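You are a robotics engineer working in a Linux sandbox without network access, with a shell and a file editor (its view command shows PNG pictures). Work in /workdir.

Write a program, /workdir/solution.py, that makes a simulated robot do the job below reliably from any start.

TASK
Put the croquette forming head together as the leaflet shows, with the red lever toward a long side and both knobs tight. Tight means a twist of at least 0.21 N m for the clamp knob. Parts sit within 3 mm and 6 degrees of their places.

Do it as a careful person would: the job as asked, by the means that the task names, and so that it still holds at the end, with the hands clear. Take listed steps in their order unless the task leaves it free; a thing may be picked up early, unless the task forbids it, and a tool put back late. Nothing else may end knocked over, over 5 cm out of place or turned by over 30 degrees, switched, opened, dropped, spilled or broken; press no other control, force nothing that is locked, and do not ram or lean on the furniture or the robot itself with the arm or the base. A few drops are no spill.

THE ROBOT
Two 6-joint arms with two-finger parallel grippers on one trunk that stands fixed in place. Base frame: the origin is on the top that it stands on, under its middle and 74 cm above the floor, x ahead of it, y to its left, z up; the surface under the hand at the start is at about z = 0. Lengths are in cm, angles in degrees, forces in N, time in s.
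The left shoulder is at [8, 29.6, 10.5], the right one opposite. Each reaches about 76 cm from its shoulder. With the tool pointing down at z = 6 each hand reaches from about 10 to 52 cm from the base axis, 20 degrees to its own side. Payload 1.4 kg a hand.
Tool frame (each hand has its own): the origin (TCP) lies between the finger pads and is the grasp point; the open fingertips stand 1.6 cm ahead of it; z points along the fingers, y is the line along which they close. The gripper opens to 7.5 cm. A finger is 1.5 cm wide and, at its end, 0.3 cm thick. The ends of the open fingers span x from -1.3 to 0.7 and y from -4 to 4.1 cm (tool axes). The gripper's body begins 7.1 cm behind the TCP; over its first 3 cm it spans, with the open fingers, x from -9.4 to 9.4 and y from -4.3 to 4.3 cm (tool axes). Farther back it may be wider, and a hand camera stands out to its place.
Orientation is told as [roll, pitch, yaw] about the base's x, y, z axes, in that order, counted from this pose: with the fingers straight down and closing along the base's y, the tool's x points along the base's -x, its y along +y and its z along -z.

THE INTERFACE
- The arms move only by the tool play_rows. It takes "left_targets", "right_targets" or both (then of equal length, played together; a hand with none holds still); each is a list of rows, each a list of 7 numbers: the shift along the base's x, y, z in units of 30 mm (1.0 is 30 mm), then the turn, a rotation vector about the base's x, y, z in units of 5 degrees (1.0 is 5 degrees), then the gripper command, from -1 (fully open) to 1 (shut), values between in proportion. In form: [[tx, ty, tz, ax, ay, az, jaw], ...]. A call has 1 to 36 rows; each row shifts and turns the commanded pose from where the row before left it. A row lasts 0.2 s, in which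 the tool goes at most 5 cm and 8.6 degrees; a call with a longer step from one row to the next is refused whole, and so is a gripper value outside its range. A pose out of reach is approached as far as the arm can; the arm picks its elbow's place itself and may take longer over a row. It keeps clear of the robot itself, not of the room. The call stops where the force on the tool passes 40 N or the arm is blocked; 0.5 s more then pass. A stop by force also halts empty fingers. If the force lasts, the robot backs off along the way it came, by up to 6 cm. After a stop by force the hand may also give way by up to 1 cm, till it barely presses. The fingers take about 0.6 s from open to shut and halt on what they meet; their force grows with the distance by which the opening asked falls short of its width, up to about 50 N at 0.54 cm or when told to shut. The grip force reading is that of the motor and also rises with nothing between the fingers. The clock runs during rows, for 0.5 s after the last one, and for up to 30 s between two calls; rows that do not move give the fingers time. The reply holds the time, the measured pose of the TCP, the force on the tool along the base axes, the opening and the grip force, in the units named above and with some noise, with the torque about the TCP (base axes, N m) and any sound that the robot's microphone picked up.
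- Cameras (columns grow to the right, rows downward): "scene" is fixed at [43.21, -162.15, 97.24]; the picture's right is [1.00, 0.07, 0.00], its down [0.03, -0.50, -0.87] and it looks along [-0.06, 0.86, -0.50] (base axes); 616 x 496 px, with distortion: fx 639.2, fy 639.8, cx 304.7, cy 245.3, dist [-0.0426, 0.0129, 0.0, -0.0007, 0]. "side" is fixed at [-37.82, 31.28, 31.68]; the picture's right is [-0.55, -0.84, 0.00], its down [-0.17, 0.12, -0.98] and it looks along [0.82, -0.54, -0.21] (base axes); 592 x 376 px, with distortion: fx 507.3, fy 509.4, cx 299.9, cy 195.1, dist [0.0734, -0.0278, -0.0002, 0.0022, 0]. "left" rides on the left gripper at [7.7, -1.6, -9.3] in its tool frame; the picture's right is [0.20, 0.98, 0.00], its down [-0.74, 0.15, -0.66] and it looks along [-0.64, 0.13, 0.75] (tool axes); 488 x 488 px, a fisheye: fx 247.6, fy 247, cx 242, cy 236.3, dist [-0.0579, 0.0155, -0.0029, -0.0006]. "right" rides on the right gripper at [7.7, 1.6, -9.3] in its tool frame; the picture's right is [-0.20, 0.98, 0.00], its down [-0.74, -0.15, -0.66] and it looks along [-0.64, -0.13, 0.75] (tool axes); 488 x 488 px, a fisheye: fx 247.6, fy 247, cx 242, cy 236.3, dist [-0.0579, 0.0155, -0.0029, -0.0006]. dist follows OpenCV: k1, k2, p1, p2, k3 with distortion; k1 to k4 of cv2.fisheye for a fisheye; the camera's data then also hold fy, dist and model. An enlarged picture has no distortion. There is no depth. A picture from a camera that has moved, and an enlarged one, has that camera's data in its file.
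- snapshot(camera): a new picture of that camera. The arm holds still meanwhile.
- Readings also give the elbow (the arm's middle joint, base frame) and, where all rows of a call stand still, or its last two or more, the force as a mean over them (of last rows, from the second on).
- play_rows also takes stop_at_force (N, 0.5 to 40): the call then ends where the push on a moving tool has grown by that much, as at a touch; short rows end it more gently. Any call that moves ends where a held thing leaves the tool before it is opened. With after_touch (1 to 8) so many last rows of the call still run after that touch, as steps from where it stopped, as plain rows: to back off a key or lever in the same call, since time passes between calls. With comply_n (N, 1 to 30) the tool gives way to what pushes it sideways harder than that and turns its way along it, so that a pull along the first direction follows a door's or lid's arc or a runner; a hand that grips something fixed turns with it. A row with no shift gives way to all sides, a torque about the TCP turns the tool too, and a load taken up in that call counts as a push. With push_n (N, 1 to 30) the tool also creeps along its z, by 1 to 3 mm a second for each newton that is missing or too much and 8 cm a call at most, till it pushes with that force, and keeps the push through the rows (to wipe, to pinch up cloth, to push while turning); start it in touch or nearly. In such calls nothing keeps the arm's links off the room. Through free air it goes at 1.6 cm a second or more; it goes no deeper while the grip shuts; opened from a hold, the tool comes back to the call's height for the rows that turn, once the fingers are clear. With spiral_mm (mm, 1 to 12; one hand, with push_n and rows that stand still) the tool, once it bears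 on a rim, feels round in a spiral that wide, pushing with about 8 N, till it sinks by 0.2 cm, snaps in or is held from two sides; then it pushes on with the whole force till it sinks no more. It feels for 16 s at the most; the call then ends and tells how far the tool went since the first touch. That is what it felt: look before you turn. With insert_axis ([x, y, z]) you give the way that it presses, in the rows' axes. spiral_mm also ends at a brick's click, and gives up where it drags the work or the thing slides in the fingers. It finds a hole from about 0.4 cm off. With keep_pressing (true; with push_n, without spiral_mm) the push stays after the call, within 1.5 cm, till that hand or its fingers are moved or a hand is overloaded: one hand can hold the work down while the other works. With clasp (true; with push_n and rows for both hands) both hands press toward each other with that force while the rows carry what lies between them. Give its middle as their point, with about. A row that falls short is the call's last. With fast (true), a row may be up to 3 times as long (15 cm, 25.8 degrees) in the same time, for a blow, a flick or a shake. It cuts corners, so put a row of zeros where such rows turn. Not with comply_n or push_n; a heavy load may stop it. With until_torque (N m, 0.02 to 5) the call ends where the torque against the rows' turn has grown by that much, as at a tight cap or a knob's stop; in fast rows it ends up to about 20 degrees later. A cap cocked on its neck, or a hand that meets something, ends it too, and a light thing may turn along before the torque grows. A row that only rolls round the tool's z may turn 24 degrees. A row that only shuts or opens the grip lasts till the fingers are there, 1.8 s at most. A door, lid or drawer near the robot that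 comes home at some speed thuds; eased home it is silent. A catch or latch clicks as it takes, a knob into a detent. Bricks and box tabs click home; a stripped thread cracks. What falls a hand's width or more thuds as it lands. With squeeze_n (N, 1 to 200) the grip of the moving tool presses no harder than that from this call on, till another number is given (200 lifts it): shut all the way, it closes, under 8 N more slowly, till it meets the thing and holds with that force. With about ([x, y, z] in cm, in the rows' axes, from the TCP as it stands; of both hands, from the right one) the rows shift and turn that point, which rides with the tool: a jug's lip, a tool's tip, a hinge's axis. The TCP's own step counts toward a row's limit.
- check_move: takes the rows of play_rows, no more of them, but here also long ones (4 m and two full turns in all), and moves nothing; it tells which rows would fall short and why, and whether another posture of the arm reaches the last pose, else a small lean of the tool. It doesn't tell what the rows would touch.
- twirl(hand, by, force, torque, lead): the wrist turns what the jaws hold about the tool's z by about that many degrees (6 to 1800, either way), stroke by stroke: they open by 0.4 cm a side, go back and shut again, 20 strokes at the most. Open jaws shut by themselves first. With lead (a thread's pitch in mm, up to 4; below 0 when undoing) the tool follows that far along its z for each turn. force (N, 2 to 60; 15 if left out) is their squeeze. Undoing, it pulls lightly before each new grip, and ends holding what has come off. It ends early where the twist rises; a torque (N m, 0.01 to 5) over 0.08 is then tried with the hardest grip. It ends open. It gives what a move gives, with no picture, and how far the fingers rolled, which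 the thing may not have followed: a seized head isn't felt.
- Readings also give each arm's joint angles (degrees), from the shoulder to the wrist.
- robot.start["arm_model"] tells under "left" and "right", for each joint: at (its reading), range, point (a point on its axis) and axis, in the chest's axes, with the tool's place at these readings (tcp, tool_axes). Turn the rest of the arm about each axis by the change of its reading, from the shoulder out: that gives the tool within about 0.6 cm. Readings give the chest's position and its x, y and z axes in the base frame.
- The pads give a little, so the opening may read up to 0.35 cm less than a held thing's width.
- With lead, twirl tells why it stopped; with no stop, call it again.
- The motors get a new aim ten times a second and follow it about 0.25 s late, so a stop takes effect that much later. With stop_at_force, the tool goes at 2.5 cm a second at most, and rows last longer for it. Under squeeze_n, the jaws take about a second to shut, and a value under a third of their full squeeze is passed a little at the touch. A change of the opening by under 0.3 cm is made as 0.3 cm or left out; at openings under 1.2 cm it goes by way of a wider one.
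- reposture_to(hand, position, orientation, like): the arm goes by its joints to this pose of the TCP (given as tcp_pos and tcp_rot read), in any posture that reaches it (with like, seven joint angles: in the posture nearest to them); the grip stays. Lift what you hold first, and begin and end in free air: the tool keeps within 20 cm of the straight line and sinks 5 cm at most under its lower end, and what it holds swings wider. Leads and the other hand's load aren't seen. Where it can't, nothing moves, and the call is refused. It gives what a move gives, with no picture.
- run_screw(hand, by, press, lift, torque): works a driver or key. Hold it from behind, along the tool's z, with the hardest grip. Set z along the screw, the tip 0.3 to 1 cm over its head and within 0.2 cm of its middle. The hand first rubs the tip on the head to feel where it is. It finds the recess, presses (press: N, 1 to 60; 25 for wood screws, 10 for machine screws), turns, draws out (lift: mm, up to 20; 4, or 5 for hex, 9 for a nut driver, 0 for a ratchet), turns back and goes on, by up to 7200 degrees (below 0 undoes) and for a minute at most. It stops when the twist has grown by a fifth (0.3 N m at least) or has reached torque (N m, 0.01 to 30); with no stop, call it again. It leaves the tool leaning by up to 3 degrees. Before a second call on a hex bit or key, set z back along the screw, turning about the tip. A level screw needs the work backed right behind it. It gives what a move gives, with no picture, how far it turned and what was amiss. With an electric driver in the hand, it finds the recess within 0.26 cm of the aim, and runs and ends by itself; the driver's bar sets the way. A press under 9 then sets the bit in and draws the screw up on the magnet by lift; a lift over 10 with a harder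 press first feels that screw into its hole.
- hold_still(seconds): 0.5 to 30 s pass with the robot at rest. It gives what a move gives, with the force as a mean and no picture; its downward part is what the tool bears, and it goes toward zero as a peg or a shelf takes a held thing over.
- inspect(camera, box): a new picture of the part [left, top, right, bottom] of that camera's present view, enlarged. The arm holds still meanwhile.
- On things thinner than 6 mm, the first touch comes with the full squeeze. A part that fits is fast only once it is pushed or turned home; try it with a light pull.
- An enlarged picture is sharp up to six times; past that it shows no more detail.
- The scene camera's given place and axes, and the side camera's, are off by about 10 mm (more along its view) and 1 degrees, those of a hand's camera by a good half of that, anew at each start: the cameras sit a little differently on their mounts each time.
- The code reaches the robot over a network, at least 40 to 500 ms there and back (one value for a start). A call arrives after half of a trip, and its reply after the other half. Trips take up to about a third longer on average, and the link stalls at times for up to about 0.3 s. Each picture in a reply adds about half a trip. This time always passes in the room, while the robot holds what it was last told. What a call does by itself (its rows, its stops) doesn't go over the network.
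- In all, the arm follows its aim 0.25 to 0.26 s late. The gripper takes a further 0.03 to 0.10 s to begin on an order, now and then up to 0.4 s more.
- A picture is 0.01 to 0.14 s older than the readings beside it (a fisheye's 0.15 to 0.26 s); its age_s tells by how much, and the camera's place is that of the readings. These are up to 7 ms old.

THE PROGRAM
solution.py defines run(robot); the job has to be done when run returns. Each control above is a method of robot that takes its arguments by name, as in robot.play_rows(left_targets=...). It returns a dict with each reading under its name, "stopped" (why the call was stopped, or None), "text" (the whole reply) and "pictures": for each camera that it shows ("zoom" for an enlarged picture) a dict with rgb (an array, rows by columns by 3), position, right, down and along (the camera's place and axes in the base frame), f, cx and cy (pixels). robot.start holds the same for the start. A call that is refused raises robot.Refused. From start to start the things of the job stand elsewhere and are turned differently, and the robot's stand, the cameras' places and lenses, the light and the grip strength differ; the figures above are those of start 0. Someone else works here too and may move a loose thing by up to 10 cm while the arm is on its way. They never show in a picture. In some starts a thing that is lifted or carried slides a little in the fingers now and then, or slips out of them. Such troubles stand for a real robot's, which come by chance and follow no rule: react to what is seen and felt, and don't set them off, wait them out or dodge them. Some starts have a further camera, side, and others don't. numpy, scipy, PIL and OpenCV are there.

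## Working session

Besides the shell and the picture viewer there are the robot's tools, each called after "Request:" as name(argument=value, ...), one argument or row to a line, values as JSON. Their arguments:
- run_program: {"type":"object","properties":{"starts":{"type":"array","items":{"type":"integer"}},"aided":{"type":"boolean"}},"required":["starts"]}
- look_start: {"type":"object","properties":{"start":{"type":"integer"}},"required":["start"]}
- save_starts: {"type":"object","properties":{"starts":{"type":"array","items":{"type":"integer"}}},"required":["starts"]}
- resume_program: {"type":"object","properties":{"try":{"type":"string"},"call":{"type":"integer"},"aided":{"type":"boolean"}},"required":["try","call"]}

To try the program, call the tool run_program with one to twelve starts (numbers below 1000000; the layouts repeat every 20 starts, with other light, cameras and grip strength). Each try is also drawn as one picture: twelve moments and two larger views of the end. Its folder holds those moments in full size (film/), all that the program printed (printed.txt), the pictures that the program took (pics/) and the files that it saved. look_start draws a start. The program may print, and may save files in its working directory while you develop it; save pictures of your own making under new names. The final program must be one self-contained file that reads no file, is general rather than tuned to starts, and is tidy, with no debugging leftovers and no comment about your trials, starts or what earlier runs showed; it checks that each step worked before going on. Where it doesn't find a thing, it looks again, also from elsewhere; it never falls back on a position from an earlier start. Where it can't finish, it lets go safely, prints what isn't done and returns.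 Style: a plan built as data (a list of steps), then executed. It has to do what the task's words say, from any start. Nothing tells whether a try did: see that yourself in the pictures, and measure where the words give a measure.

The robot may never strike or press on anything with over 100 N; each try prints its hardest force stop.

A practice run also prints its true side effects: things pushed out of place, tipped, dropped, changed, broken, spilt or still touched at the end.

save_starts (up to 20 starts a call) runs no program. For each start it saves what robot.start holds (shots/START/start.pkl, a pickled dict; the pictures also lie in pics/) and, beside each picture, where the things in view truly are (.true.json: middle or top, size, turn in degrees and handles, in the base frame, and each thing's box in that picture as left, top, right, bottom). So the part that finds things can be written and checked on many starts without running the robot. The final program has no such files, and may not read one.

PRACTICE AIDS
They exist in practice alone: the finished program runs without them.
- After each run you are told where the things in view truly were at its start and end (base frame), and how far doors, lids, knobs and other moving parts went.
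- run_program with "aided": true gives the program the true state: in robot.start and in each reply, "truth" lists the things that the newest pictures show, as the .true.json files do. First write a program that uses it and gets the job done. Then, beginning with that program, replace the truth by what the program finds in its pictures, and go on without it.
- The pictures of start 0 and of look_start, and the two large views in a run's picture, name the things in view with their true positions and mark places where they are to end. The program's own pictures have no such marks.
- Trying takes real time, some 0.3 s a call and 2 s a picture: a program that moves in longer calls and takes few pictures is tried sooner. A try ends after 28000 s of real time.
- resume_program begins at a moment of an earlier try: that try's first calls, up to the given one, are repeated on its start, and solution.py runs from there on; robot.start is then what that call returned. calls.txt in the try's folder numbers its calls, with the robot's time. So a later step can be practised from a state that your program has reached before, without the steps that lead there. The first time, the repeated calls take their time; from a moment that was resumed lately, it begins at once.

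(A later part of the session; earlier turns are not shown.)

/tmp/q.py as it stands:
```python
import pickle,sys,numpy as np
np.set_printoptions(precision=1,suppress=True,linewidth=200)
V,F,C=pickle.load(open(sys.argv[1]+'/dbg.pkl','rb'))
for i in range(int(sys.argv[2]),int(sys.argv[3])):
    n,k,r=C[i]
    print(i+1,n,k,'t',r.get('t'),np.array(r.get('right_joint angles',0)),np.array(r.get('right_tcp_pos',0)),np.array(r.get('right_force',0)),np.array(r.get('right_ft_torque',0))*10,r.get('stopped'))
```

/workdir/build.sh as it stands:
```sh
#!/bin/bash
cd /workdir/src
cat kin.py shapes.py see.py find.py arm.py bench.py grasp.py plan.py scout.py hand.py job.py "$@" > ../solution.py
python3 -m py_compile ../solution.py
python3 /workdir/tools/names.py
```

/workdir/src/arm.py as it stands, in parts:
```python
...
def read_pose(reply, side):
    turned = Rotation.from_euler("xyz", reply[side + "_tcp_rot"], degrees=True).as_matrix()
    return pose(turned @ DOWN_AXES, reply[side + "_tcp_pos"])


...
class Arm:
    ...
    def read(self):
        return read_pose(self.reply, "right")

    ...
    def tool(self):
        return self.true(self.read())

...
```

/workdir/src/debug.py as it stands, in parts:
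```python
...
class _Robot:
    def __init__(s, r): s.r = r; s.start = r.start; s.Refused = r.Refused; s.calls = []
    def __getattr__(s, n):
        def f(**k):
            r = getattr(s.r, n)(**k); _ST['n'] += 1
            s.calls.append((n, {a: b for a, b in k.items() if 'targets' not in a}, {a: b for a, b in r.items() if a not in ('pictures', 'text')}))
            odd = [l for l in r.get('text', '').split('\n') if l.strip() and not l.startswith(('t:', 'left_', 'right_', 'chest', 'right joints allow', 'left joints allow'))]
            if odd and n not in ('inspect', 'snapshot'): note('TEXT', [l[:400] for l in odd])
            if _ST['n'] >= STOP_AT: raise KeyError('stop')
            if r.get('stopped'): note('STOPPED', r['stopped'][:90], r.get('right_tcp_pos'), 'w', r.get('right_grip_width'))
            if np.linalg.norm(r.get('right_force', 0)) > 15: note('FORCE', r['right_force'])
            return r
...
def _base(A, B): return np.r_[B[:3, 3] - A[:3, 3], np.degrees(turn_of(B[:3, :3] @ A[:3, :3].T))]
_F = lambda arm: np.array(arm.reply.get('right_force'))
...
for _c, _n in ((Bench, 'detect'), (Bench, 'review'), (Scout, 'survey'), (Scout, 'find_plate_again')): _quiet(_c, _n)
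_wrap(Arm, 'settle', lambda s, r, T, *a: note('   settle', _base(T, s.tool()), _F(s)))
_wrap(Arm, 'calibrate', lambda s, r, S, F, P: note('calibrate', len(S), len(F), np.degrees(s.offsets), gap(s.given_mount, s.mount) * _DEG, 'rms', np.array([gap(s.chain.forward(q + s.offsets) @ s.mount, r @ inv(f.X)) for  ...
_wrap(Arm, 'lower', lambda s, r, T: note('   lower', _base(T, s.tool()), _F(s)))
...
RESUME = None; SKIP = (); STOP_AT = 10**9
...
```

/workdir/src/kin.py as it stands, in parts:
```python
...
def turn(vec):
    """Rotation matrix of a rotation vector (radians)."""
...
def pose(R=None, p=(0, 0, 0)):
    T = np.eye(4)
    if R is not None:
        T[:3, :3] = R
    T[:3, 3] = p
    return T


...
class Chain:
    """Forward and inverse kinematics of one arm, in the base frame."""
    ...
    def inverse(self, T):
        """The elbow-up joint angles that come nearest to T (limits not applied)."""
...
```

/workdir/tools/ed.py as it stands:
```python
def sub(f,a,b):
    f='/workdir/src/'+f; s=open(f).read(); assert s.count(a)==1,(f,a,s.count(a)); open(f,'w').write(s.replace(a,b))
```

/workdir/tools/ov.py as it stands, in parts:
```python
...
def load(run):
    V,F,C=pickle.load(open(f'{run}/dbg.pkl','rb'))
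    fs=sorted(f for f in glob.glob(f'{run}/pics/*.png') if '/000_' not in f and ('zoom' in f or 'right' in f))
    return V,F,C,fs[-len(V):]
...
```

```bash
cd /workdir; sed -n 100,125p /tmp/top.txt; for s in 47 37; do echo == $s; grep -n "TROUBLE\|REPLATE\|FORCE\|TEXT\|STOPPED\|SLID\|FORGET\|KNOB height.*" runs/022_start$s/log.txt | cut -c1-190 | awk '!/KNOB/ || (NR%6==0)'; done
```

```text
    7 root       0 -20       0      0      0 I   0.0   0.0   0:00.00 kworker/R+
18:13:43
%Cpu(s): 50.0 us,  2.4 sy,  0.0 ni, 45.2 id,  0.0 wa,  0.0 hi,  0.0 si,  2.4 st 
MiB Mem :   3984.7 total,   1912.6 free,   1870.3 used,    433.5 buff/cache     
24417 agent     20   0  640644 252096  60328 S  94.1   6.2   0:45.05 python3.13
24378 agent     20   0   19200  15580   8760 S   9.9   0.4   0:01.02 python3.13
  439 root      20   0   41816  24712   5104 S   5.0   0.6   1:47.11 python3.13
24384 agent     20   0  622732 234000  60196 S   5.0   5.7   0:40.09 python3.13
24414 agent     20   0   19404  15772   8764 S   5.0   0.4   0:01.05 python3.13
    1 root      10 -10   76756  22464  10072 S   0.0   0.6   1:49.60 process_a+
    2 root      20   0       0      0      0 S   0.0   0.0   0:00.00 kthreadd
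18:14:43
%Cpu(s):  2.4 us,  2.4 sy,  0.0 ni, 95.2 id,  0.0 wa,  0.0 hi,  0.0 si,  0.0 st 
MiB Mem :   3984.7 total,   1898.6 free,   1870.9 used,    447.6 buff/cache     
  439 root      20   0   41816  24712   5104 S   5.0   0.6   1:47.37 python3.13
    1 root      10 -10   76740  22456  10072 S   0.0   0.6   1:50.20 process_a+
    2 root      20   0       0      0      0 S   0.0   0.0   0:00.00 kthreadd
    3 root      20   0       0      0      0 S   0.0   0.0   0:00.00 pool_work+
    4 root       0 -20       0      0      0 I   0.0   0.0   0:00.00 kworker/R+
    5 root       0 -20       0      0      0 I   0.0   0.0   0:00.00 kworker/R+
    6 root       0 -20       0      0      0 I   0.0   0.0   0:00.00 kworker/R+
18:15:43
%Cpu(s):  4.9 us,  2.4 sy,  0.0 ni, 92.7 id,  0.0 wa,  0.0 hi,  0.0 si,  0.0 st 
MiB Mem :   3984.7 total,   1905.3 free,   1847.5 used,    465.1 buff/cache     
19741 root      20   0       0      0      0 I   4.9   0.0   0:00.06 kworker/u+
24377 agent     20   0   19224  15604   8768 S   4.9   0.4   0:01.28 python3.13
== 47
85: 105  360   SLID? [-0.  0.  0.  0. -0.  0.]
181: 164  517 TROUBLE jaw 5 on its pin: the jaw does not sit right
183: 165  518 TEXT ['right hand out of reach, approached as far as the arm can: row 6 (row 6: joint 4 at its end (1 is at the shoulder); short by 1.7 cm and 5.0 degrees)']
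184: 167  522 REPLATE [-0.09 -0.2   0.    0.    0.   -0.32]
498: 405 1101   KNOB height 0.71 plate [ 44.93 -17.37] 143.1
503: 409 1150 TEXT ['stopped in row 9 (right hand): the torque grew by the amount asked; the commanded pose is now the measured one']
504: 409 1150 STOPPED stopped in row 9 (right hand): the torque grew by the amount asked; the commanded pose is  [52.74, -21.68, 7.99] w 2.91
517: 417 1171   KNOB height 0.71 plate [ 45.24 -17.34] 143.1
518: 419 1177 TROUBLE first knob screwed tight: the fingers missed the knob
520: 423 1190 REPLATE [ 0.04  0.12  0.    0.    0.   -0.82]
539: 442 1297   KNOB height 0.62 plate [ 44.98 -17.52] 142.2
569: 478 1636   KNOB height 0.25 plate [ 45.03 -17.41] 142.3
574: 482 1684 FORCE [-15.7, -2.4, -5.0]
592: 496 1791   KNOB height 0.13 plate [ 45.36 -17.42] 144.1
607: 512 2009 TEXT ['stopped in row 25 (right hand): the torque grew by the amount asked; the commanded pose is now the measured one']
608: 512 2009 STOPPED stopped in row 25 (right hand): the torque grew by the amount asked; the commanded pose is [53.65, -21.52, 8.88] w 2.9
613: 516 2019   KNOB height -0.01 plate [ 45.79 -17.32] 144.9
614: 518 2032 FORCE [-23.0, -6.4, 0.4]
615: 521 2055 FORCE [-16.7, -2.2, 0.7]
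616: 522 2063 FORCE [-16.1, -3.0, 0.9]
617: 523 2071 FORCE [-20.2, -3.6, -0.4]
618: 528 2114 FORCE [-17.7, -1.7, -0.9]
622: 532 2134   KNOB height -0.02 plate [ 47.35 -17.43] 150.3
628: 537 2151   FORGET knob [ 51.14 -44.09   0.03]
629: 537 2151 TROUBLE second knob on its stud: the knob is not where it was
631: 541 2172 REPLATE [-0.39 -0.57  0.    0.    0.    0.93]
676: 585 2539   KNOB height 0.64 plate [ 47.55 -17.18] 150.3
706: 621 2828   KNOB height 0.27 plate [ 47.55 -17.2 ] 150.4
727: 647 3035 TEXT ['stopped in row 5 (right hand): the torque grew by the amount asked; the commanded pose is now the measured one']
728: 647 3035 STOPPED stopped in row 5 (right hand): the torque grew by the amount asked; the commanded pose is  [41.83, -12.55, 8.29] w 2.85
807: 730 3221 TROUBLE The forming head is put together.
808: 730 3221 TROUBLE calls 730 time 3221 cpu 86 MB 470
== 37
292: 260  831 TROUBLE bridge on the studs: the hand cannot get at the bridge
294: 263  859 TEXT ['stopped in row 9 (right hand): the held thing left the tool; the commanded pose is now the measured one']
295: 263  859 STOPPED stopped in row 9 (right hand): the held thing left the tool; the commanded pose is now the [37.98, -14.29, 12.69] w 0.57
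296: 263  860 REPLATE [-6.7   1.77  0.    0.    0.    3.97]
308: 281  888 TROUBLE bridge on the studs: the base plate is not where it was
314: 297  919 REPLATE [ 2.42 -2.02  0.    0.    0.   -8.51]
412: 386 1372   KNOB height 0.43 plate [ 43.65 -26.6 ] 123.3
442: 422 1775   KNOB height 0.06 plate [ 43.66 -26.65] 123.2
448: 430 1866 TEXT ['stopped in row 3 (right hand): the torque grew by the amount asked; the commanded pose is now the measured one']
449: 430 1866 STOPPED stopped in row 3 (right hand): the torque grew by the amount asked; the commanded pose is  [49.7, -32.57, 8.27] w 2.87
497: 475 2043   KNOB height 0.75 plate [ 43.6  -26.68] 123.1
527: 511 2715   KNOB height 0.38 plate [ 43.56 -26.55] 123.2
557: 547 3076   KNOB height 0.02 plate [ 43.57 -26.63] 123.0
558: 549 3096 TEXT ['stopped in row 5 (right hand): the torque grew by the amount asked; the commanded pose is now the measured one']
559: 549 3096 STOPPED stopped in row 5 (right hand): the torque grew by the amount asked; the commanded pose is  [40.61, -18.92, 8.12] w 2.87
625: 612 3254 TROUBLE The forming head is put together.
626: 612 3254 TROUBLE calls 612 time 3254 cpu 69 MB 466
```

```bash
cd /workdir; sed -n 275,320p runs/022_start37/log.txt | cut -c1-170; python3 /tmp/q.py runs/022_start37 256 282 | cut -c1-200
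```

```text
 250  770    fit v95 plate share 0.66 n 700 [-0.02 -0.01  0.03 -0.44  0.34  0.12]
 250  770    fit v95 plate share 0.79 n 674 [-0.01  0.   -0.03 -0.02 -0.03 -0.02]
 250  770   MISS 0.034 [ 0.01 -0.04 -0.04 -0.01  0.22  0.  ]
 250  770   level [ 0.01 -0.04  6.04 -0.01  0.22 -0.  ] [-0.1  0.8 -0.1]
 251  773   level [-0.03 -0.01  4.83 -0.01  0.22  0.  ] [ 1.   0.  -0.3]
 251  773   insert
 251  773   level [-0.03 -0.01  4.83 -0.01  0.22  0.  ] [ 1.   0.  -0.3]
 252  782   level [ 0.05 -0.01  3.1  -0.18 -0.15 -0.  ] [0.1 0.2 0.3]
 253  790   level [ 0.06 -0.04  1.5  -0.22 -0.24 -0.  ] [0.2 0.1 0.7]
 254  799   level [ 0.08 -0.07  0.91 -0.3  -0.42 -0.  ] [2.7 0.5 4.8]
 255  810   level [ 0.07 -0.01  0.8  -0.13 -0.5  -0.2 ] [-0.4  0.7  1.5]
 256  816   level [ 0.08 -0.06  0.72 -0.17 -0.59 -0.3 ] [ 2.  -0.2  4.5]
 257  826   level [ 0.03 -0.04  0.05  0.01 -0.23 -0.1 ] [ 0.3 -0.2  1.4]
 259  830   check
 260  831    fit v96 plate share 0.65 n 700 [ 0.07  0.02  0.08 -0.37  0.21 -0.01]
 260  831    fit v96 sleeve share 0.77 n 128 [ 0.04 -0.13 -0.04  0.25  0.15 -0.07]
 260  831 STEP 9 bridge on the studs 
 260  831 TROUBLE bridge on the studs: the hand cannot get at the bridge
 260  831 STEP 9 bridge on the studs AGAIN
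 263  859 TEXT ['stopped in row 9 (right hand): the held thing left the tool; the commanded pose is now the measured one']
 263  859 STOPPED stopped in row 9 (right hand): the held thing left the tool; the commanded pose is now the [37.98, -14.29, 12.69] w 0.57
 263  860 REPLATE [-6.7   1.77  0.    0.    0.    3.97]
 263  860 SEARCH [ 35.88 -17.37   7.32]
 269  868 SEARCHED []
 269  868   pick bridge cost 2.5 az/r [-0.09 23.64] q [  0.  -5. 134.  39.  97.  42.] lean 14
 271  872    fit v101 bridge share 0.84 n 692 [-0.04 -0.2   0.11  0.36  0.36  0.18]
 272  875    settle [ 0.04 -0.02  0.14 -0.1  -0.22 -0.13] [0.3 0.  0.9]
 273  875    fit v102 bridge share 0.84 n 662 [-0.08  0.09 -0.    0.54  0.08 -0.09]
 275  877    lower [-0.01  0.07 -0.01  0.24 -0.23 -0.01] [ 0.1 -0.5  1.2]
 279  884    fit v103 bridge share 0.80 n 633 [ 0.04  0.02  0.02  0.25 -0.02 -0.12]
 279  884   picked w 5.53 hold vs plan [-0.03 -0.01  0.01  0.27  0.03  0.09]
 281  888    fit v104 bridge share 0.81 n 637 [ 0.    0.01  0.    0.18  0.02 -0.08]
 281  888    fit v104 plate share 0.11 n 524 [-0.42  0.23 -0.07 -0.31  0.62 -0.15]
 281  888 TROUBLE bridge on the studs: the base plate is not where it was
 281  888 STEP 9 bridge on the studs AGAIN
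 283  891   SETDOWN bridge [23.23 -7.93]
 285  897    fit v105 bridge share 0.82 n 635 [ 0.   -0.02  0.    0.21 -0.04  0.04]
 286  901    settle [-0.13 -0.22 -0.1  -0.58  0.21 -0.03] [ 0.6  0.3 -1.4]
 291  909    touched [22.88 -8.26  1.91] [22.88 -8.34  1.65] [-0.6 -1.5 -1.8]
 297  919 REPLATE [ 2.42 -2.02  0.    0.    0.   -8.51]
 297  919 SEARCH [ 43.34 -29.45  10.09]
 303  928 SEARCHED []
 303  928   pick bridge cost 0.2 az/r [52. 28.] q [ 51.  16. 111.  50.  87.   0.] lean 0
 305  932    fit v111 bridge share 0.85 n 700 [ 0.18  0.02  0.16 -0.34 -0.03 -0.02]
 306  934    settle [ 0.1   0.17  0.28  0.54 -0.28  0.12] [-0.3 -0.7  0.8]
 307  935    fit v112 bridge share 0.84 n 677 [ 0.03 -0.05 -0.02 -0.4   0.01  0.03]
257 play_rows {} t 542.3 [22.3 21.1  0.  96.  57.6 87.3 -0.3] [ 37.  -16.4   5. ] [ 0.3 -0.2  1.4] [-0.1  0.3  0.3] None
258 play_rows {} t 543.4 [22.3 21.2  0.  96.  57.6 87.3 -0.3] [ 37.  -16.4   4.9] [-1.1 -0.9  1.2] [-0.1  0.1 -0.1] None
259 play_rows {} t 545.3 [22.4 20.8  0.  91.5 63.4 87.3 -0.3] [ 36.9 -16.4   7.2] [0.4 1.1 0.1] [ 0.  -0.1  0.4] None
260 inspect {'camera': 'right', 'box': [103, 72, 315, 284]} t None 0 0 0 0 None
261 play_rows {} t 549.6 [  9.3  23.5   0.   82.9  71.4  82.5 -21.6] [ 40.  -23.9   9.3] [  0.8   2.2 -14.4] [3.7 1.9 0.7] None
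262 snapshot {'camera': 'right'} t None 0 0 0 0 None
263 play_rows {} t 552.3 [ 27.5  19.4   0.   80.5  71.2  87.2 -21.5] [ 38.  -14.3  12.7] [1.8 1.2 0.2] [ 0.1 -0.5 -0.1] stopped in row 9 (right hand): the held thing left the tool; the commanded pose 
264 play_rows {} t 556.4 [15.1 34.1  0.  64.  81.8 86.9 10.1] [ 41.9 -18.6  10.9] [-1.9  0.1 -1.6] [ 0.1 -0.2  0.1] None
265 snapshot {'camera': 'right'} t None 0 0 0 0 None
266 play_rows {} t 559.9 [30.1 17.8  0.  88.5 74.4 86.7  9.9] [ 31.6 -13.2  10.6] [1.7 0.3 0.6] [-0.1  0.  -0.2] None
267 snapshot {'camera': 'right'} t None 0 0 0 0 None
268 play_rows {} t 563.6 [-1.2 17.2  0.  88.1 74.7 87.   9.6] [ 36.7 -29.   11.1] [-0.9  0.4  0. ] [-0.2  0.1  0. ] None
269 snapshot {'camera': 'right'} t None 0 0 0 0 None
270 play_rows {} t 567.8 [  1.3 -10.9   0.  125.   53.3  97.2  43.8] [ 30.  -28.5   7.5] [ 2.4 -1.   1.6] [-0.1 -0.2  0.5] None
271 inspect {'camera': 'right', 'box': [127, 55, 330, 257]} t None 0 0 0 0 None
272 play_rows {} t 573.1 [  0.8  -7.    0.  130.   44.6  98.   43. ] [ 30.6 -29.    4. ] [0.3 0.  0.9] [0.  0.1 0. ] None
273 inspect {'camera': 'right', 'box': [118, 65, 334, 282]} t None 0 0 0 0 None
274 play_rows {} t 575.2 [  1.   -5.7   0.  132.   41.6  98.1  43. ] [ 30.6 -28.9   2.7] [-0.5 -0.8  1.1] [0.2 0.2 0.1] None
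275 play_rows {} t 576.9 [  0.8  -5.1   0.  133.1  39.9  98.1  42.9] [ 30.6 -29.    2. ] [ 0.1 -0.5  1.2] [0.1 0.3 0.1] None
276 play_rows {} t 578.5 [  0.9  -5.    0.  133.1  39.9  98.1  43. ] [ 30.6 -29.    2. ] [-1.4 -0.1 -0.9] [ 0.3 -0.6  0. ] None
277 play_rows {} t 581.6 [  0.9  -8.5   0.  120.5  57.3  98.1  43. ] [ 30.4 -29.    8.5] [ 0.9  0.9 -2.3] [ 0.   0.1 -0.1] None
278 play_rows {} t 583.3 [  2.   -9.8   0.  116.   63.2  98.2  43.9] [ 30.1 -28.5  11. ] [-2.3 -1.3 -3.5] [ 0.4 -0.5  0.8] None
279 inspect {'camera': 'right', 'box': [108, 69, 339, 301]} t None 0 0 0 0 None
280 play_rows {} t 587.3 [ 0.6 21.   0.  83.9 63.5 97.3 42.1] [ 44.4 -28.8  10.2] [ 0.9 -1.4 -0.5] [-0.5  0.4 -0.1] None
281 inspect {'camera': 'right', 'box': [111, 66, 347, 302]} t None 0 0 0 0 None
282 play_rows {'squeeze_n': 200} t 588.6 [ 0.6 21.   0.  83.9 63.5 97.3 42.1] [ 44.4 -28.8  10.2] [ 0.3  0.7 -1.8] [0.1 0.3 0.1] None
```

View /workdir/runs/022_start37/film.png

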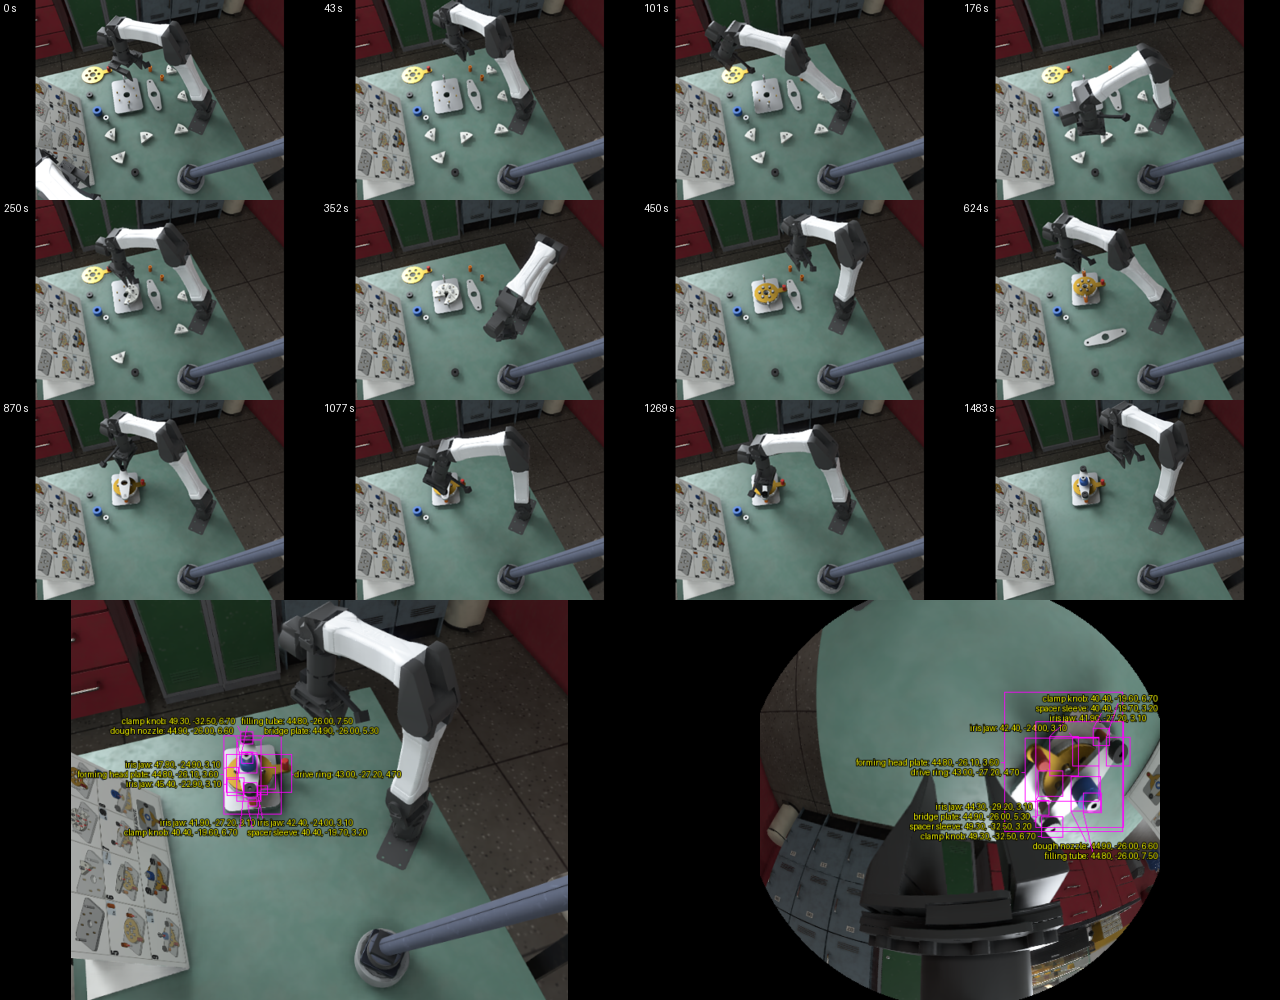

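```bash
cd /workdir; sed -n 490,630p runs/022_start47/log.txt | grep -v "fit v" | cut -c1-150; grep calibrate runs/022_start47/log.txt | tail -1
```

```text
 400 1056 STEP 11 first knob screwed tight 
 402 1076    settle [ 1.57  0.2   1.44  0.95 -4.6   0.29] [4.1 0.8 3.6]
 403 1078   KNOB height 0.74 plate [ 45.02 -17.38] 143.1
 404 1100    settle [ 0.91  0.1   1.16  0.27 -3.19  0.54] [6.8 0.4 7.7]
 405 1101   KNOB height 0.71 plate [ 44.93 -17.37] 143.1
 406 1120    settle [-0.09  0.02 -0.34 -0.17  0.35  0.49] [-5.4 -1.5 -1. ]
 407 1121   KNOB height 0.71 plate [ 44.86 -17.28] 143.1
 409 1150 TEXT ['stopped in row 9 (right hand): the torque grew by the amount asked; the commanded pose is now the measured one']
 409 1150 STOPPED stopped in row 9 (right hand): the torque grew by the amount asked; the commanded pose is  [52.74, -21.68, 7.99] w 2.91
 409 1150   RUN inf w 2.91
 412 1162    settle [-0.19  0.09  0.16  0.26  0.31 -0.14] [-7.3 -2.5 -2.2]
 413 1163   KNOB height 0.74 plate [ 45.3  -17.23] 143.2
 414 1166    settle [ 1.29  0.17  0.01  0.73 -2.95 -0.06] [ 0.7  0.3 -1. ]
 415 1167   KNOB height 0.71 plate [ 45.29 -17.32] 143.1
 416 1170    settle [ 1.46  0.26 -0.03  0.9  -3.46  0.19] [-1.5 -0.3 -2.2]
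 417 1171   KNOB height 0.71 plate [ 45.24 -17.34] 143.1
 419 1177 TROUBLE first knob screwed tight: the fingers missed the knob
 419 1177 STEP 11 first knob screwed tight AGAIN
 423 1190 REPLATE [ 0.04  0.12  0.    0.    0.   -0.82]
 423 1190 SEARCH [ 52.96 -21.61   9.07]
 429 1199 SEARCHED []
 431 1220    settle [-1.54 -0.53  1.21 -4.55 -0.55 -0.18] [ 1.4 -0.2  5. ]
 432 1222   KNOB height 0.67 plate [ 45.06 -17.52] 142.2
 433 1234    settle [-0.73 -0.11 -0.98 -1.57  1.79  0.13] [2.2 0.5 1.8]
 434 1236   KNOB height 0.69 plate [ 45.07 -17.54] 142.2
 435 1241    settle [-0.07  0.06 -0.47 -0.5   0.31 -0.12] [9.  1.6 1.7]
 436 1241   KNOB height 0.69 plate [ 45.1  -17.57] 142.2
 438 1288   RUN 0.04 w 2.86
 441 1296    settle [ 0.2   0.08  0.   -0.17 -0.65  0.14] [ 0.8  0.3 -0.6]
 442 1297   KNOB height 0.62 plate [ 44.98 -17.52] 142.2
 444 1336   RUN 0.07 w 2.86
 447 1346    settle [-0.06 -0.06 -0.25 -0.17  0.25 -0.05] [1.6 0.3 0.2]
 448 1347   KNOB height 0.55 plate [ 45.02 -17.48] 142.2
 450 1395   RUN 0.11 w 2.86
 453 1402    settle [-0.24 -0.1  -0.16 -0.19  0.45  0.07] [1.8 0.2 0.4]
 454 1403   KNOB height 0.49 plate [ 45.03 -17.46] 142.3
 456 1453   RUN 0.05 w 2.86
 459 1461    settle [-0.14 -0.01 -0.26 -0.09  0.46  0.06] [3.4 1.3 0.4]
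 460 1462   KNOB height 0.43 plate [ 45.05 -17.47] 142.3
 462 1512   RUN 0.05 w 2.86
 465 1522    settle [ 0.16  0.06  0.18  0.22 -0.5   0.02] [1.1 0.4 0.2]
 466 1523   KNOB height 0.37 plate [ 45.   -17.45] 142.3
 468 1572   RUN 0.06 w 2.86
 471 1582    settle [-0.02  0.06  0.02  0.02  0.17 -0.08] [1.2 0.5 0.9]
 472 1583   KNOB height 0.29 plate [ 45.08 -17.52] 142.2
 474 1626   RUN 0.07 w 2.86
 477 1635    settle [-0.38 -0.   -0.31 -0.34  0.93  0.24] [-5.8 -0.4 -1.4]
 478 1636   KNOB height 0.25 plate [ 45.03 -17.41] 142.3
 479 1639    settle [-0.14 -0.08 -0.1  -0.08  0.36  0.05] [2.7 0.5 0.5]
 480 1640   KNOB height 0.25 plate [ 45.08 -17.48] 142.2
 482 1684 FORCE [-15.7, -2.4, -5.0]
 482 1684   RUN 0.01 w 2.85
 485 1695    settle [-0.    0.04  0.14  0.05 -0.03 -0.11] [1.7 0.8 0.3]
 486 1696   KNOB height 0.18 plate [ 45.37 -17.49] 143.4
 487 1703    settle [ 0.4   0.04 -0.01  0.13 -0.92 -0.32] [1.9 0.4 0.9]
 488 1704   KNOB height 0.19 plate [ 45.32 -17.46] 143.5
 489 1710    settle [ 0.38  0.01 -0.12  0.05 -0.72  0.21] [ 1.9  0.3 -0.3]
 490 1712   KNOB height 0.20 plate [ 45.24 -17.51] 143.5
 492 1777   RUN 0.05 w 2.86
 495 1790    settle [ 0.17 -0.03 -0.18 -0.01 -0.23  0.07] [2.4 1.  0.1]
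 496 1791   KNOB height 0.13 plate [ 45.36 -17.42] 144.1
 498 1859   RUN 0.01 w 2.86
 501 1887    settle [ 0.56  0.14  0.13  0.46 -1.38 -0.51] [1.5 0.4 0.4]
 502 1888   KNOB height 0.09 plate [ 45.33 -17.48] 144.3
 503 1890    settle [ 0.21  0.04  0.02 -0.05 -0.63  0.43] [2. 0. 0.]
 504 1892   KNOB height 0.09 plate [ 45.32 -17.5 ] 144.2
 506 1940   RUN 0.04 w 2.9
 509 1960    settle [ 0.11  0.14  0.15  0.13 -0.62  0.22] [0.6 0.  0.7]
 510 1961   KNOB height 0.01 plate [ 45.33 -17.51] 144.5
 512 2009 TEXT ['stopped in row 25 (right hand): the torque grew by the amount asked; the commanded pose is now the measured one']
 512 2009 STOPPED stopped in row 25 (right hand): the torque grew by the amount asked; the commanded pose is [53.65, -21.52, 8.88] w 2.9
 512 2009   RUN inf w 2.9
 515 2018    settle [ 0.47  0.22  0.2   0.14 -1.42  0.72] [-6.2 -1.9 -2.6]
 516 2019   KNOB height -0.01 plate [ 45.79 -17.32] 144.9
 518 2032 FORCE [-23.0, -6.4, 0.4]
 521 2055 FORCE [-16.7, -2.2, 0.7]
 522 2063 FORCE [-16.1, -3.0, 0.9]
 523 2071 FORCE [-20.2, -3.6, -0.4]
 528 2114 FORCE [-17.7, -1.7, -0.9]
 529 2123   TIGHTEN True idle 0.05 [0.28 0.18 0.21 0.34 0.21 0.33 0.28 0.38 0.4  0.44 0.44 0.53]
 532 2134   KNOB height -0.02 plate [ 47.35 -17.43] 150.3
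 532 2134 STEP 12 second knob on its stud 
 532 2135   pick knob cost 0.2 az/r [-16.89  47.27] q [-17.  53.  49.  66.  89.   2.] lean 7
 536 2149    settle [-0.25 -0.17  0.34  0.51  0.29  0.17] [0.5 0.1 0.3]
 537 2151   FORGET knob [ 51.14 -44.09   0.03]
 537 2151 TROUBLE second knob on its stud: the knob is not where it was
 537 2151 STEP 12 second knob on its stud AGAIN
  38  115 calibrate 16 2 [-0.    0.51 -0.37  4.03  0.31 -3.85] [ 0.65 -0.3  -0.89 -0.28 -0.2  -1.08] rms [0.63 1.5  1.1  2.67 1.6  0.3 ]
```

```bash
cd /workdir; grep -h "TIGHTEN" runs/022_*/log.txt | cut -c1-200; for s in 28 47 43 45 44 29 30 37; do grep calibrate runs/022_start$s/log.txt | tail -1| cut -c1-170; done
```

```text
 573 2088   TIGHTEN True idle 0.07 [0.17 0.32 0.24 0.31 0.29 0.25 0.29 0.34 0.41 0.48 0.55]
 755 3267   TIGHTEN True idle 0.04 [0.22 0.27 0.35 0.33 0.41 0.43 0.42 0.35 0.23 0.27 0.36 0.48 0.56]
 458 1790   TIGHTEN True idle 0.05 [0.11 0.15 0.22 0.19 0.31 0.34 0.41 0.44 0.43 0.25 0.26 0.41 0.43 0.62]
 594 2903   TIGHTEN True idle 0.07 [0.07 0.1  0.2  0.23 0.29 0.21 0.34 0.32 0.38 0.48 0.51]
 463 2030   TIGHTEN True idle 0.07 [0.13 0.15 0.23 0.21 0.24 0.32 0.39 0.43 0.54]
 579 3247   TIGHTEN True idle 0.06 [0.19 0.19 0.23 0.31 0.31 0.39 0.49 0.54]
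 444 1948   TIGHTEN True idle 0.08 [0.18 0.23 0.28 0.39 0.29 0.36 0.38 0.46 0.55]
 562 3150   TIGHTEN True idle 0.06 [0.16 0.23 0.25 0.31 0.34 0.42 0.47 0.56]
 452 1816   TIGHTEN True idle 0.03 [0.1  0.2  0.18 0.27 0.28 0.32 0.36 0.38 0.49]
 665 3169   TIGHTEN True idle 0.07 [0.17 0.18 0.28 0.25 0.26 0.38 0.43 0.44 0.48 0.56]
 465 2039   TIGHTEN True idle 0.07 [0.14 0.2  0.17 0.25 0.29 0.35 0.44 0.46 0.53]
 583 3200   TIGHTEN True idle 0.07 [0.16 0.13 0.2  0.23 0.27 0.33 0.41 0.55]
 397 1511   TIGHTEN True idle 0.04 [0.16 0.21 0.23 0.25 0.36 0.39 0.46 0.49]
 518 2653   TIGHTEN True idle 0.05 [0.23 0.2  0.28 0.28 0.28 0.25 0.14 0.37 0.34 0.4  0.44 0.5 ]
 529 2123   TIGHTEN True idle 0.05 [0.28 0.18 0.21 0.34 0.21 0.33 0.28 0.38 0.4  0.44 0.44 0.53]
 660 3083   TIGHTEN True idle 0.05 [0.2  0.22 0.26 0.3  0.32 0.35 0.48 0.52]
  38  115 calibrate 14 2 [-0.    0.29 -0.88  0.91  1.76 -0.57] [-0.03 -0.37  0.64 -0.17 -0.14  0.09] rms [0.08 0.12 0.15 0.29 0.31 0.2 ]
  38  115 calibrate 16 2 [-0.    0.51 -0.37  4.03  0.31 -3.85] [ 0.65 -0.3  -0.89 -0.28 -0.2  -1.08] rms [0.63 1.5  1.1  2.67 1.6  0.3 ]
  38  110 calibrate 16 2 [-0.    0.58 -0.93  2.75 -1.65  2.54] [-0.25 -0.6   0.56  0.19  0.45  0.36] rms [0.21 1.34 0.92 2.68 0.37 0.5 ]
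  38   99 calibrate 15 2 [-0.    0.19 -0.58  0.86  1.2   0.01] [-0.46 -0.32  0.36  0.17 -0.22  0.5 ] rms [0.11 0.1  0.12 0.31 0.36 0.24]
  38  121 calibrate 15 2 [ 0.   -0.09  0.41  3.72 -2.43  0.93] [-0.06  0.31  1.29  0.34 -0.17 -0.88] rms [0.29 0.55 0.34 1.12 0.53 0.39]
  38  117 calibrate 16 2 [ 0.   -0.15 -0.55 -1.48  0.71  1.31] [ 0.05  0.24  0.11  0.17 -0.06 -0.05] rms [0.13 0.16 0.17 0.36 0.37 0.26]
  38  128 calibrate 16 2 [ 0.   -0.18  0.34  3.63  1.19  0.87] [-0.51  0.23  0.2  -0.09  0.61  0.25] rms [0.12 0.17 0.16 0.41 0.25 0.29]
  38  113 calibrate 16 2 [ 0.   -0.1   0.23  2.96  3.24  5.8 ] [0.07 0.03 0.91 0.09 0.17 0.28] rms [0.11 0.14 0.21 0.3  0.31 0.22]
```

```bash
cd /workdir; python3 /tmp/q.py runs/022_start47 398 420 | grep -v inspect| cut -c1-200; sed -n 488,518p runs/022_start47/log.txt | grep "fit v" | cut -c1-150;  grep "settle" runs/022_start47/log.txt | head -40 | cut -c1-100
```

```text
399 play_rows {} t 809.6 [10.  41.7  0.  47.3 72.3 89.  -0.2] [ 52.7 -21.5  12.4] [-9.6 -1.2 -3.9] [ 0.5 -0.6  0.4] None
401 play_rows {} t 815.4 [ 12.2  45.6   0.   41.3  81.8  82.5 -83.6] [ 54.7 -21.7  12.2] [ 1.8  1.3 -0.3] [ 0.4 -3.  -0.4] None
402 play_rows {} t 819.7 [ 12.3  46.7   0.   42.4  81.7  82.7 -83.9] [ 54.4 -21.8  10.7] [4.1 0.8 3.6] [-0.4  1.  -0.4] None
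404 play_rows {} t 824.1 [ 12.5  45.5   0.   45.   81.9  83.1 -83.9] [ 53.5 -21.8  10.6] [6.8 0.4 7.7] [-0.2  1.4  0.3] None
406 play_rows {} t 828.4 [ 12.6  46.1   0.   47.4  82.4  82.8 -83.8] [ 52.5 -21.9   8.9] [-5.4 -1.5 -1. ] [ 0.  -2.2  0.3] None
408 play_rows {'squeeze_n': 20} t 831.0 [ 12.4  46.8   0.   48.3  81.4  82.4 -83.5] [ 52.5 -22.    7.9] [ 0.8  0.3 -0.1] [-1.3  0.1 -0.4] None
409 play_rows {'until_torque': 0.12} t 834.4 [ 10.6  46.7   0.   48.4  73.4  82.8 -35.1] [ 52.7 -21.7   8. ] [3.7 0.4 1.4] [ 0.5  0.2 -0.4] stopped in row 9 (right hand): the torque grew by the amount
410 play_rows {'squeeze_n': 200} t 835.5 [ 10.5  46.7   0.   48.4  73.5  82.7 -35. ] [ 52.7 -21.8   7.9] [3.2 0.8 1.3] [-0.2  0.4 -0.2] None
411 play_rows {} t 836.7 [ 11.   50.4   0.   38.9  80.2  85.6 -24.6] [ 52.4 -21.5   9.1] [-4.1 -1.3 -2.3] [ 0.3 -0.7  0.6] None
412 play_rows {} t 840.6 [ 11.3  50.1   0.   39.4  80.4  86.  -24.3] [ 52.2 -21.4   9.2] [-7.3 -2.5 -2.2] [ 0.  -0.8  0.5] None
414 play_rows {} t 844.9 [ 11.1  52.6   0.   34.5  79.5  86.2 -24.6] [ 54.1 -21.3   9.4] [ 0.7  0.3 -1. ] [ 0.5 -2.4  0.1] None
416 play_rows {} t 849.4 [ 11.   52.8   0.   34.   79.4  86.1 -24.9] [ 54.3 -21.3   9.5] [-1.5 -0.3 -2.2] [ 0.8 -4.2 -0.1] None
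418 play_rows {'squeeze_n': 200} t 851.3 [ 11.5  53.5   0.   32.8  78.7  85.4 -24.6] [ 54.8 -20.6   9.4] [-6.3 -0.9 -3.1] [ 1.4 -5.3  0.3] None
419 play_rows {'squeeze_n': 200} t 852.4 [ 11.2  53.    0.   33.8  79.2  85.4 -24.8] [ 54.4 -21.    9.4] [-3.8  0.3 -2.5] [ 1.5 -4.6  0.3] None
420 play_rows {} t 857.1 [-1.7 31.9  0.  62.6 79.9 86.2 18.2] [ 45.1 -28.7  12.8] [-0.3 -0.6 -0.2] [-0.1  0.   0.2] None
 400 1056    fit v152 plate share 0.71 n 700 [ 0.09 -0.08  0.15 -0.24 -0.34  0.22]
 400 1056    fit v152 knob share 0.81 n 196 [-0.04  0.03 -0.01  0.04  0.97 -0.03]
 403 1078    fit v153 plate share 0.71 n 700 [ 0.15  0.21  0.24  0.09 -0.41 -0.22]
 403 1078    fit v153 knob share 0.76 n 173 [ 0.    0.01 -0.04  0.91  0.21 -0.3 ]
 405 1101    fit v154 plate share 0.72 n 700 [ 0.07  0.05  0.19  0.15 -0.51 -0.07]
 405 1101    fit v154 knob share 0.81 n 164 [-0.   -0.03 -0.04  0.65 -0.5  -0.29]
 407 1121    fit v155 plate share 0.72 n 700 [ 0.11 -0.03  0.08  0.22 -0.62  0.03]
 407 1121    fit v155 knob share 0.79 n 196 [ 0.02  0.    0.    1.37 -0.11 -0.46]
 413 1163    fit v156 plate share 0.69 n 700 [-0.32 -0.3   0.23  0.04 -0.27  0.08]
 413 1163    fit v156 knob share 0.71 n 197 [ 0.01  0.04  0.03  0.07 -0.23  0.36]
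 415 1167    fit v157 plate share 0.68 n 700 [-0.05  0.07  0.43  0.33 -0.56 -0.04]
 415 1167    fit v157 knob share 0.73 n 196 [ 0.    0.01 -0.02  0.25 -0.53  0.02]
 417 1171    fit v158 plate share 0.69 n 654 [ 0.03  0.05  0.44  0.42 -0.59 -0.02]
 417 1171    fit v158 knob share 0.73 n 195 [-0.01  0.02  0.    0.11 -0.55 -0.02]
  52  227    settle [ 0.07  0.07  0.13  0.16 -0.04 -0.16] [ 0.  -0.2  0.3]
  62  254    settle [-0.05 -0.02 -0.13 -0.02  0.36 -0.05] [ 1.1 -0.1  0.8]
  64  261    settle [ 0.02 -0.04 -0.16 -0.04  0.13  0.09] [ 0.6  0.5 -0.6]
  74  283    settle [ 0.08  0.06  0.19  0.3  -0.03 -0.09] [0.6 0.  0.4]
  84  307    settle [ 0.01  0.04 -0.06 -0.   -0.04  0.07] [ 0.5 -0.3 -0.7]
  94  332    settle [-0.04 -0.04  0.09 -0.05 -0.09 -0.14] [ 0.6  1.5 -0.5]
 104  358    settle [ 0.01 -0.04 -0.05 -0.03  0.1  -0.01] [ 1.   0.7 -0.1]
 106  369    settle [-0.03 -0.02 -0.21  0.08  0.22  0.05] [ 0.8 -0.7 -0.2]
 116  394    settle [ 0.02 -0.06 -0.12 -0.11 -0.03  0.1 ] [0.5 1.2 0.3]
 126  420    settle [0.02 0.01 0.05 0.09 0.36 0.01] [1.3 0.7 0.5]
 128  426    settle [-0.   -0.05  0.01  0.15  0.1  -0.06] [2.  1.6 0.1]
 138  450    settle [ 0.02  0.05  0.14 -0.29 -0.03 -0.07] [0.6 1.2 0.6]
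 148  476    settle [ 0.57  0.2  -0.13  0.45 -1.37 -0.08] [ 0.3  0.3 -0.2]
 150  483    settle [ 0.5   0.24 -0.27  0.28 -1.1   0.06] [7.8 3.1 1. ]
 152  490    settle [ 0.5   0.21  0.06  0.5  -1.43  0.03] [ 0.1  0.2 -1.2]
 154  495    settle [ 0.5   0.23 -0.35  0.62 -0.94  0.06] [ 1.2 -0.4 -0.5]
 156  501    settle [ 0.88  0.41 -0.13  1.02 -1.85 -0.07] [ 0.4  0.  -1. ]
 158  506    settle [ 0.65  0.26  0.12  0.78 -1.79  0.04] [-3.1 -1.2 -1.8]
 176  538    settle [-2.18 -1.06  0.34 -4.86  2.82 -0.55] [1.9 1.8 0.3]
 178  541    settle [-0.87 -0.37  0.33 -1.99  0.74 -0.01] [ 0.4  0.4 -0.1]
 180  545    settle [-0.31 -0.18  0.06 -0.77  0.47 -0.03] [ 1.4  1.  -0.5]
 182  548    settle [-0.11 -0.18  0.08 -0.34  0.13 -0.09] [5.3 3.9 1.9]
 192  567    settle [-0.04  0.14 -0.08 -0.15  0.06 -0.1 ] [4.2 1.6 2. ]
 194  573    settle [-0.13 -0.12 -0.1  -0.03  0.28  0.11] [ 0.6  0.8 -0.7]
 196  578    settle [ 0.04  0.09  0.21  0.09 -0.01 -0.02] [ 1.1 -0.5 -0.4]
 198  583    settle [-0.01  0.04 -0.01 -0.01 -0.01 -0.05] [ 0.3 -0.1  0.7]
 208  600    settle [ 0.02 -0.06 -0.04 -0.38  0.04 -0.14] [ 1.7  1.6 -0.2]
 218  622    settle [ 0.04 -0.01  0.2  -0.12  0.03  0.02] [0.1 0.4 0.3]
 229  639    settle [ 0.07  0.06  0.19  0.51 -0.14  0.05] [0.  0.8 0.5]
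 239  660    settle [-0.1  -0.03 -0.11  0.    0.06 -0.24] [ 1.  -0.1 -0.2]
 241  665    settle [-0.06 -0.04 -0.1  -0.02  0.22  0.2 ] [ 1.2  0.5 -0.4]
 243  670    settle [-0.03 -0.05 -0.13 -0.16 -0.1  -0.08] [ 1.1  0.5 -0.5]
 253  688    settle [ 0.03  0.08  0.51  0.06 -0.42  0.28] [-1.3  0.6 -0.8]
 255  692    settle [ 0.04  0.07  0.15  0.06 -0.35 -0.02] [-2.3 -0.1  0.3]
 266  717    settle [-0.4  -0.26 -0.43 -0.71  1.52  0.12] [ 1.3 -0.6  2.4]
 268  729    settle [-0.26 -0.11 -0.81 -0.68  1.04  0.12] [ 2.4  0.7 -1.5]
 270  738    settle [-0.2  -0.14 -0.56 -0.75  0.68 -0.12] [ 2.7  0.5 -3.5]
 272  746    settle [-0.15 -0.1  -0.44 -0.24  0.57 -0.15] [ 1.2 -0.1 -2.4]
 274  751    settle [-0.06 -0.02 -0.13 -0.15  0.18 -0.12] [ 0.7  0.9 -3.2]
 284  768    settle [ 0.69  0.39  1.39 -0.01 -2.73  0.03] [-0.5  0.3 -0.5]
```

```bash
cd /workdir; python3 /tmp/q.py runs/022_start47 144 166 | grep -v inspect| cut -c1-200; python3 - <<'E'
exec(open('tools/ed.py').read())
sub('debug.py',"""            s.calls.append((n, {a: b for a, b in k.items() if 'targets' not in a}, {a: b for a, b in r.items() if a not in ('pictures', 'text')}))
""","""            for row in k.get('right_targets', ()):
                s.C = pose(turn(np.radians(5 * np.array(row[3:6]))) @ s.C[:3, :3], s.C[:3, 3] + 3 * np.array(row[:3]))
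            if r.get('stopped') or 'out of reach' in r.get('text', ''): s.C = read_pose(r, 'right')
            r['cmd'] = np.degrees(s.chain.inverse(s.C))
            s.calls.append((n, {a: b for a, b in k.items() if 'targets' not in a}, {a: b for a, b in r.items() if a not in ('pictures', 'text')}))
""")
sub('debug.py',"s.calls = []\n","s.calls = []; s.C = read_pose(r.start, 'right'); s.chain = Chain(r.start, 'right') if 'arm_model' in r.start else Chain(_pk.load(open(RESUME, 'rb'))['start'], 'right')\n")
sub('debug.py',"_base(T, s.tool()), _F(s)))\n_wrap(Arm, 'calibrate'","_base(T, s.tool()), _F(s), 'q', np.degrees(s.chain.inverse(s.read())).round(), 'cmd-q', (s.reply['cmd'] - np.degrees(s.chain.inverse(s.read()))).round(1)))\n_wrap(Arm, 'calibrate'")
E
echo "STOP_AT=165" > src/cfg.py; ./build.sh debug.py cfg.py
```

```text
146 play_rows {} t 314.7 [ 22.8  46.3   0.   40.7  81.5  90.5 -26.2] [ 49.4 -14.   11.7] [-0.4  0.7 -1. ] [ 0.5 -1.4 -0.2] None
148 play_rows {} t 320.0 [ 22.9  52.7   0.   41.1  81.   90.2 -26.4] [ 49.2 -13.9   6.6] [ 0.3  0.3 -0.2] [-0.3 -0.7  0.2] None
150 play_rows {} t 324.7 [ 22.8  52.8   0.   41.2  81.2  90.3 -26.5] [ 49.2 -14.    6.5] [7.8 3.1 1. ] [ 0.3 -1.1  0.1] None
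152 play_rows {} t 329.4 [ 22.9  52.2   0.   41.3  81.3  90.3 -26.4] [ 49.1 -14.    6.9] [ 0.1  0.2 -1.2] [ 0.3 -2.1 -0.1] None
154 play_rows {} t 334.0 [ 22.9  52.9   0.   41.2  81.3  90.2 -26.5] [ 49.1 -14.    6.4] [ 1.2 -0.4 -0.5] [ 0.9 -2.6 -0.1] None
156 play_rows {} t 338.7 [ 22.9  53.    0.   40.2  81.1  90.1 -26.5] [ 49.5 -13.8   6.7] [ 0.4  0.  -1. ] [ 1.7 -3.  -0.3] None
158 play_rows {} t 343.4 [ 22.8  52.3   0.   41.   81.3  90.3 -26.7] [ 49.2 -14.    6.9] [-3.1 -1.2 -1.8] [ 1.6 -4.1  0.2] None
160 play_rows {} t 345.6 [ 22.9  51.9   0.   45.3  79.9  90.4 -26.7] [ 48.4 -14.4   5.5] [4.3 0.9 0.9] [ 0.4 -0.8 -0.3] None
161 play_rows {} t 347.3 [ 22.9  51.1   0.   47.8  77.9  90.4 -26.8] [ 48.4 -14.4   5. ] [4.8 2.1 3.1] [ 1.1 -0.2 -0.1] None
162 play_rows {} t 348.4 [ 23.   51.2   0.   47.9  79.7  90.4 -26.8] [ 47.6 -14.7   5. ] [-7.1 -3.7 -1.7] [-0.1 -0.2 -0.1] None
163 play_rows {} t 350.3 [ 22.9  51.5   0.   41.3  81.4  90.4 -26.9] [ 49.2 -14.1   7.5] [-4.4 -2.5 -2.5] [ 1.9 -4.5 -0.3] None
165 play_rows {} t 352.7 [ 22.2  46.5   0.   43.7  82.2  90.2 -25.3] [ 48.3 -14.8  10.2] [2.9 0.7 0.6] [ 1.4 -3.6  0.3] None
166 play_rows {} t 356.0 [ 35.7  32.7   0.   59.9  83.8  88.8 -12.2] [37.4 -8.1 13.3] [1.7 1.  0.9] [-0.4  0.2 -0.1] None
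```

Request:
run_program(
  starts=[47],
  aided=true,
)

```text
start 47: the program ran to its end; ended at 361 s after 166 calls; force stops 0; side effects: fh jaw0 is still touched; picture: runs/023_start47/film.png
truly, at the start (base frame, cm): forming head plate middle [46.5, -17.2, 3.6], turned -37.0 degrees; iris jaw middle [18.0, -33.2, 1.5], turned -95.0 degrees; iris jaw middle [22.6, -20.8, 1.5], turned -139.0 degrees; iris jaw middle [31.8, 10.6, 1.5], turned -103.0 degrees; iris jaw middle [30.3, -11.4, 1.5], turned -156.0 degrees; iris jaw middle [61.3, -11.6, 1.5], turned -135.0 degrees; iris jaw middle [40.0, -1.7, 1.5], turned -40.0 degrees; drive ring middle [62.9, -34.0, 1.7], turned -100.0 degrees; bridge plate middle [37.6, -29.9, 0.5], turned -44.0 degrees; dough nozzle middle [66.3, -16.4, 1.7], turned -114.0 degrees; filling tube middle [55.0, -4.4, 2.2], turned 3.0 degrees; spacer sleeve middle [36.4, -36.7, 1.6], turned 129.0 degrees; spacer sleeve middle [46.2, -41.8, 1.6], turned -120.0 degrees; clamp knob middle [30.9, -0.2, 0.9], turned -65.0 degrees; clamp knob middle [52.4, -43.5, 0.9], turned -62.0 degrees; forming head leaflet middle [58.4, 11.7, 13.3], turned -44.0 degrees
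truly, at the end (base frame, cm): forming head plate middle [46.5, -17.2, 3.6], turned -37.0 degrees; iris jaw middle [50.1, -14.7, 4.6], turned 23.0 degrees; iris jaw middle [49.5, -18.3, 3.1], turned -37.0 degrees; iris jaw middle [47.1, -20.3, 3.1], turned -96.0 degrees; iris jaw middle [43.6, -16.1, 3.1], turned 143.0 degrees; iris jaw middle [61.3, -11.6, 1.5], turned -135.0 degrees; iris jaw middle [44.2, -19.3, 3.1], turned -157.0 degrees; drive ring middle [62.9, -34.0, 1.7], turned -100.0 degrees; bridge plate middle [37.6, -29.9, 0.5], turned -44.0 degrees; dough nozzle middle [66.3, -16.4, 1.7], turned -114.0 degrees; filling tube middle [55.0, -4.4, 2.2], turned 3.0 degrees; spacer sleeve middle [36.4, -36.7, 1.6], turned 129.0 degrees; spacer sleeve middle [46.2, -41.8, 1.6], turned -120.0 degrees; clamp knob middle [30.9, -0.2, 0.9], turned -65.0 degrees; clamp knob middle [52.4, -43.5, 0.9], turned -62.0 degrees; forming head leaflet middle [58.4, 11.7, 13.3], turned -44.0 degrees
FAILED KeyError('stop')
calls 166 time 335 cpu 45 MB 462
```

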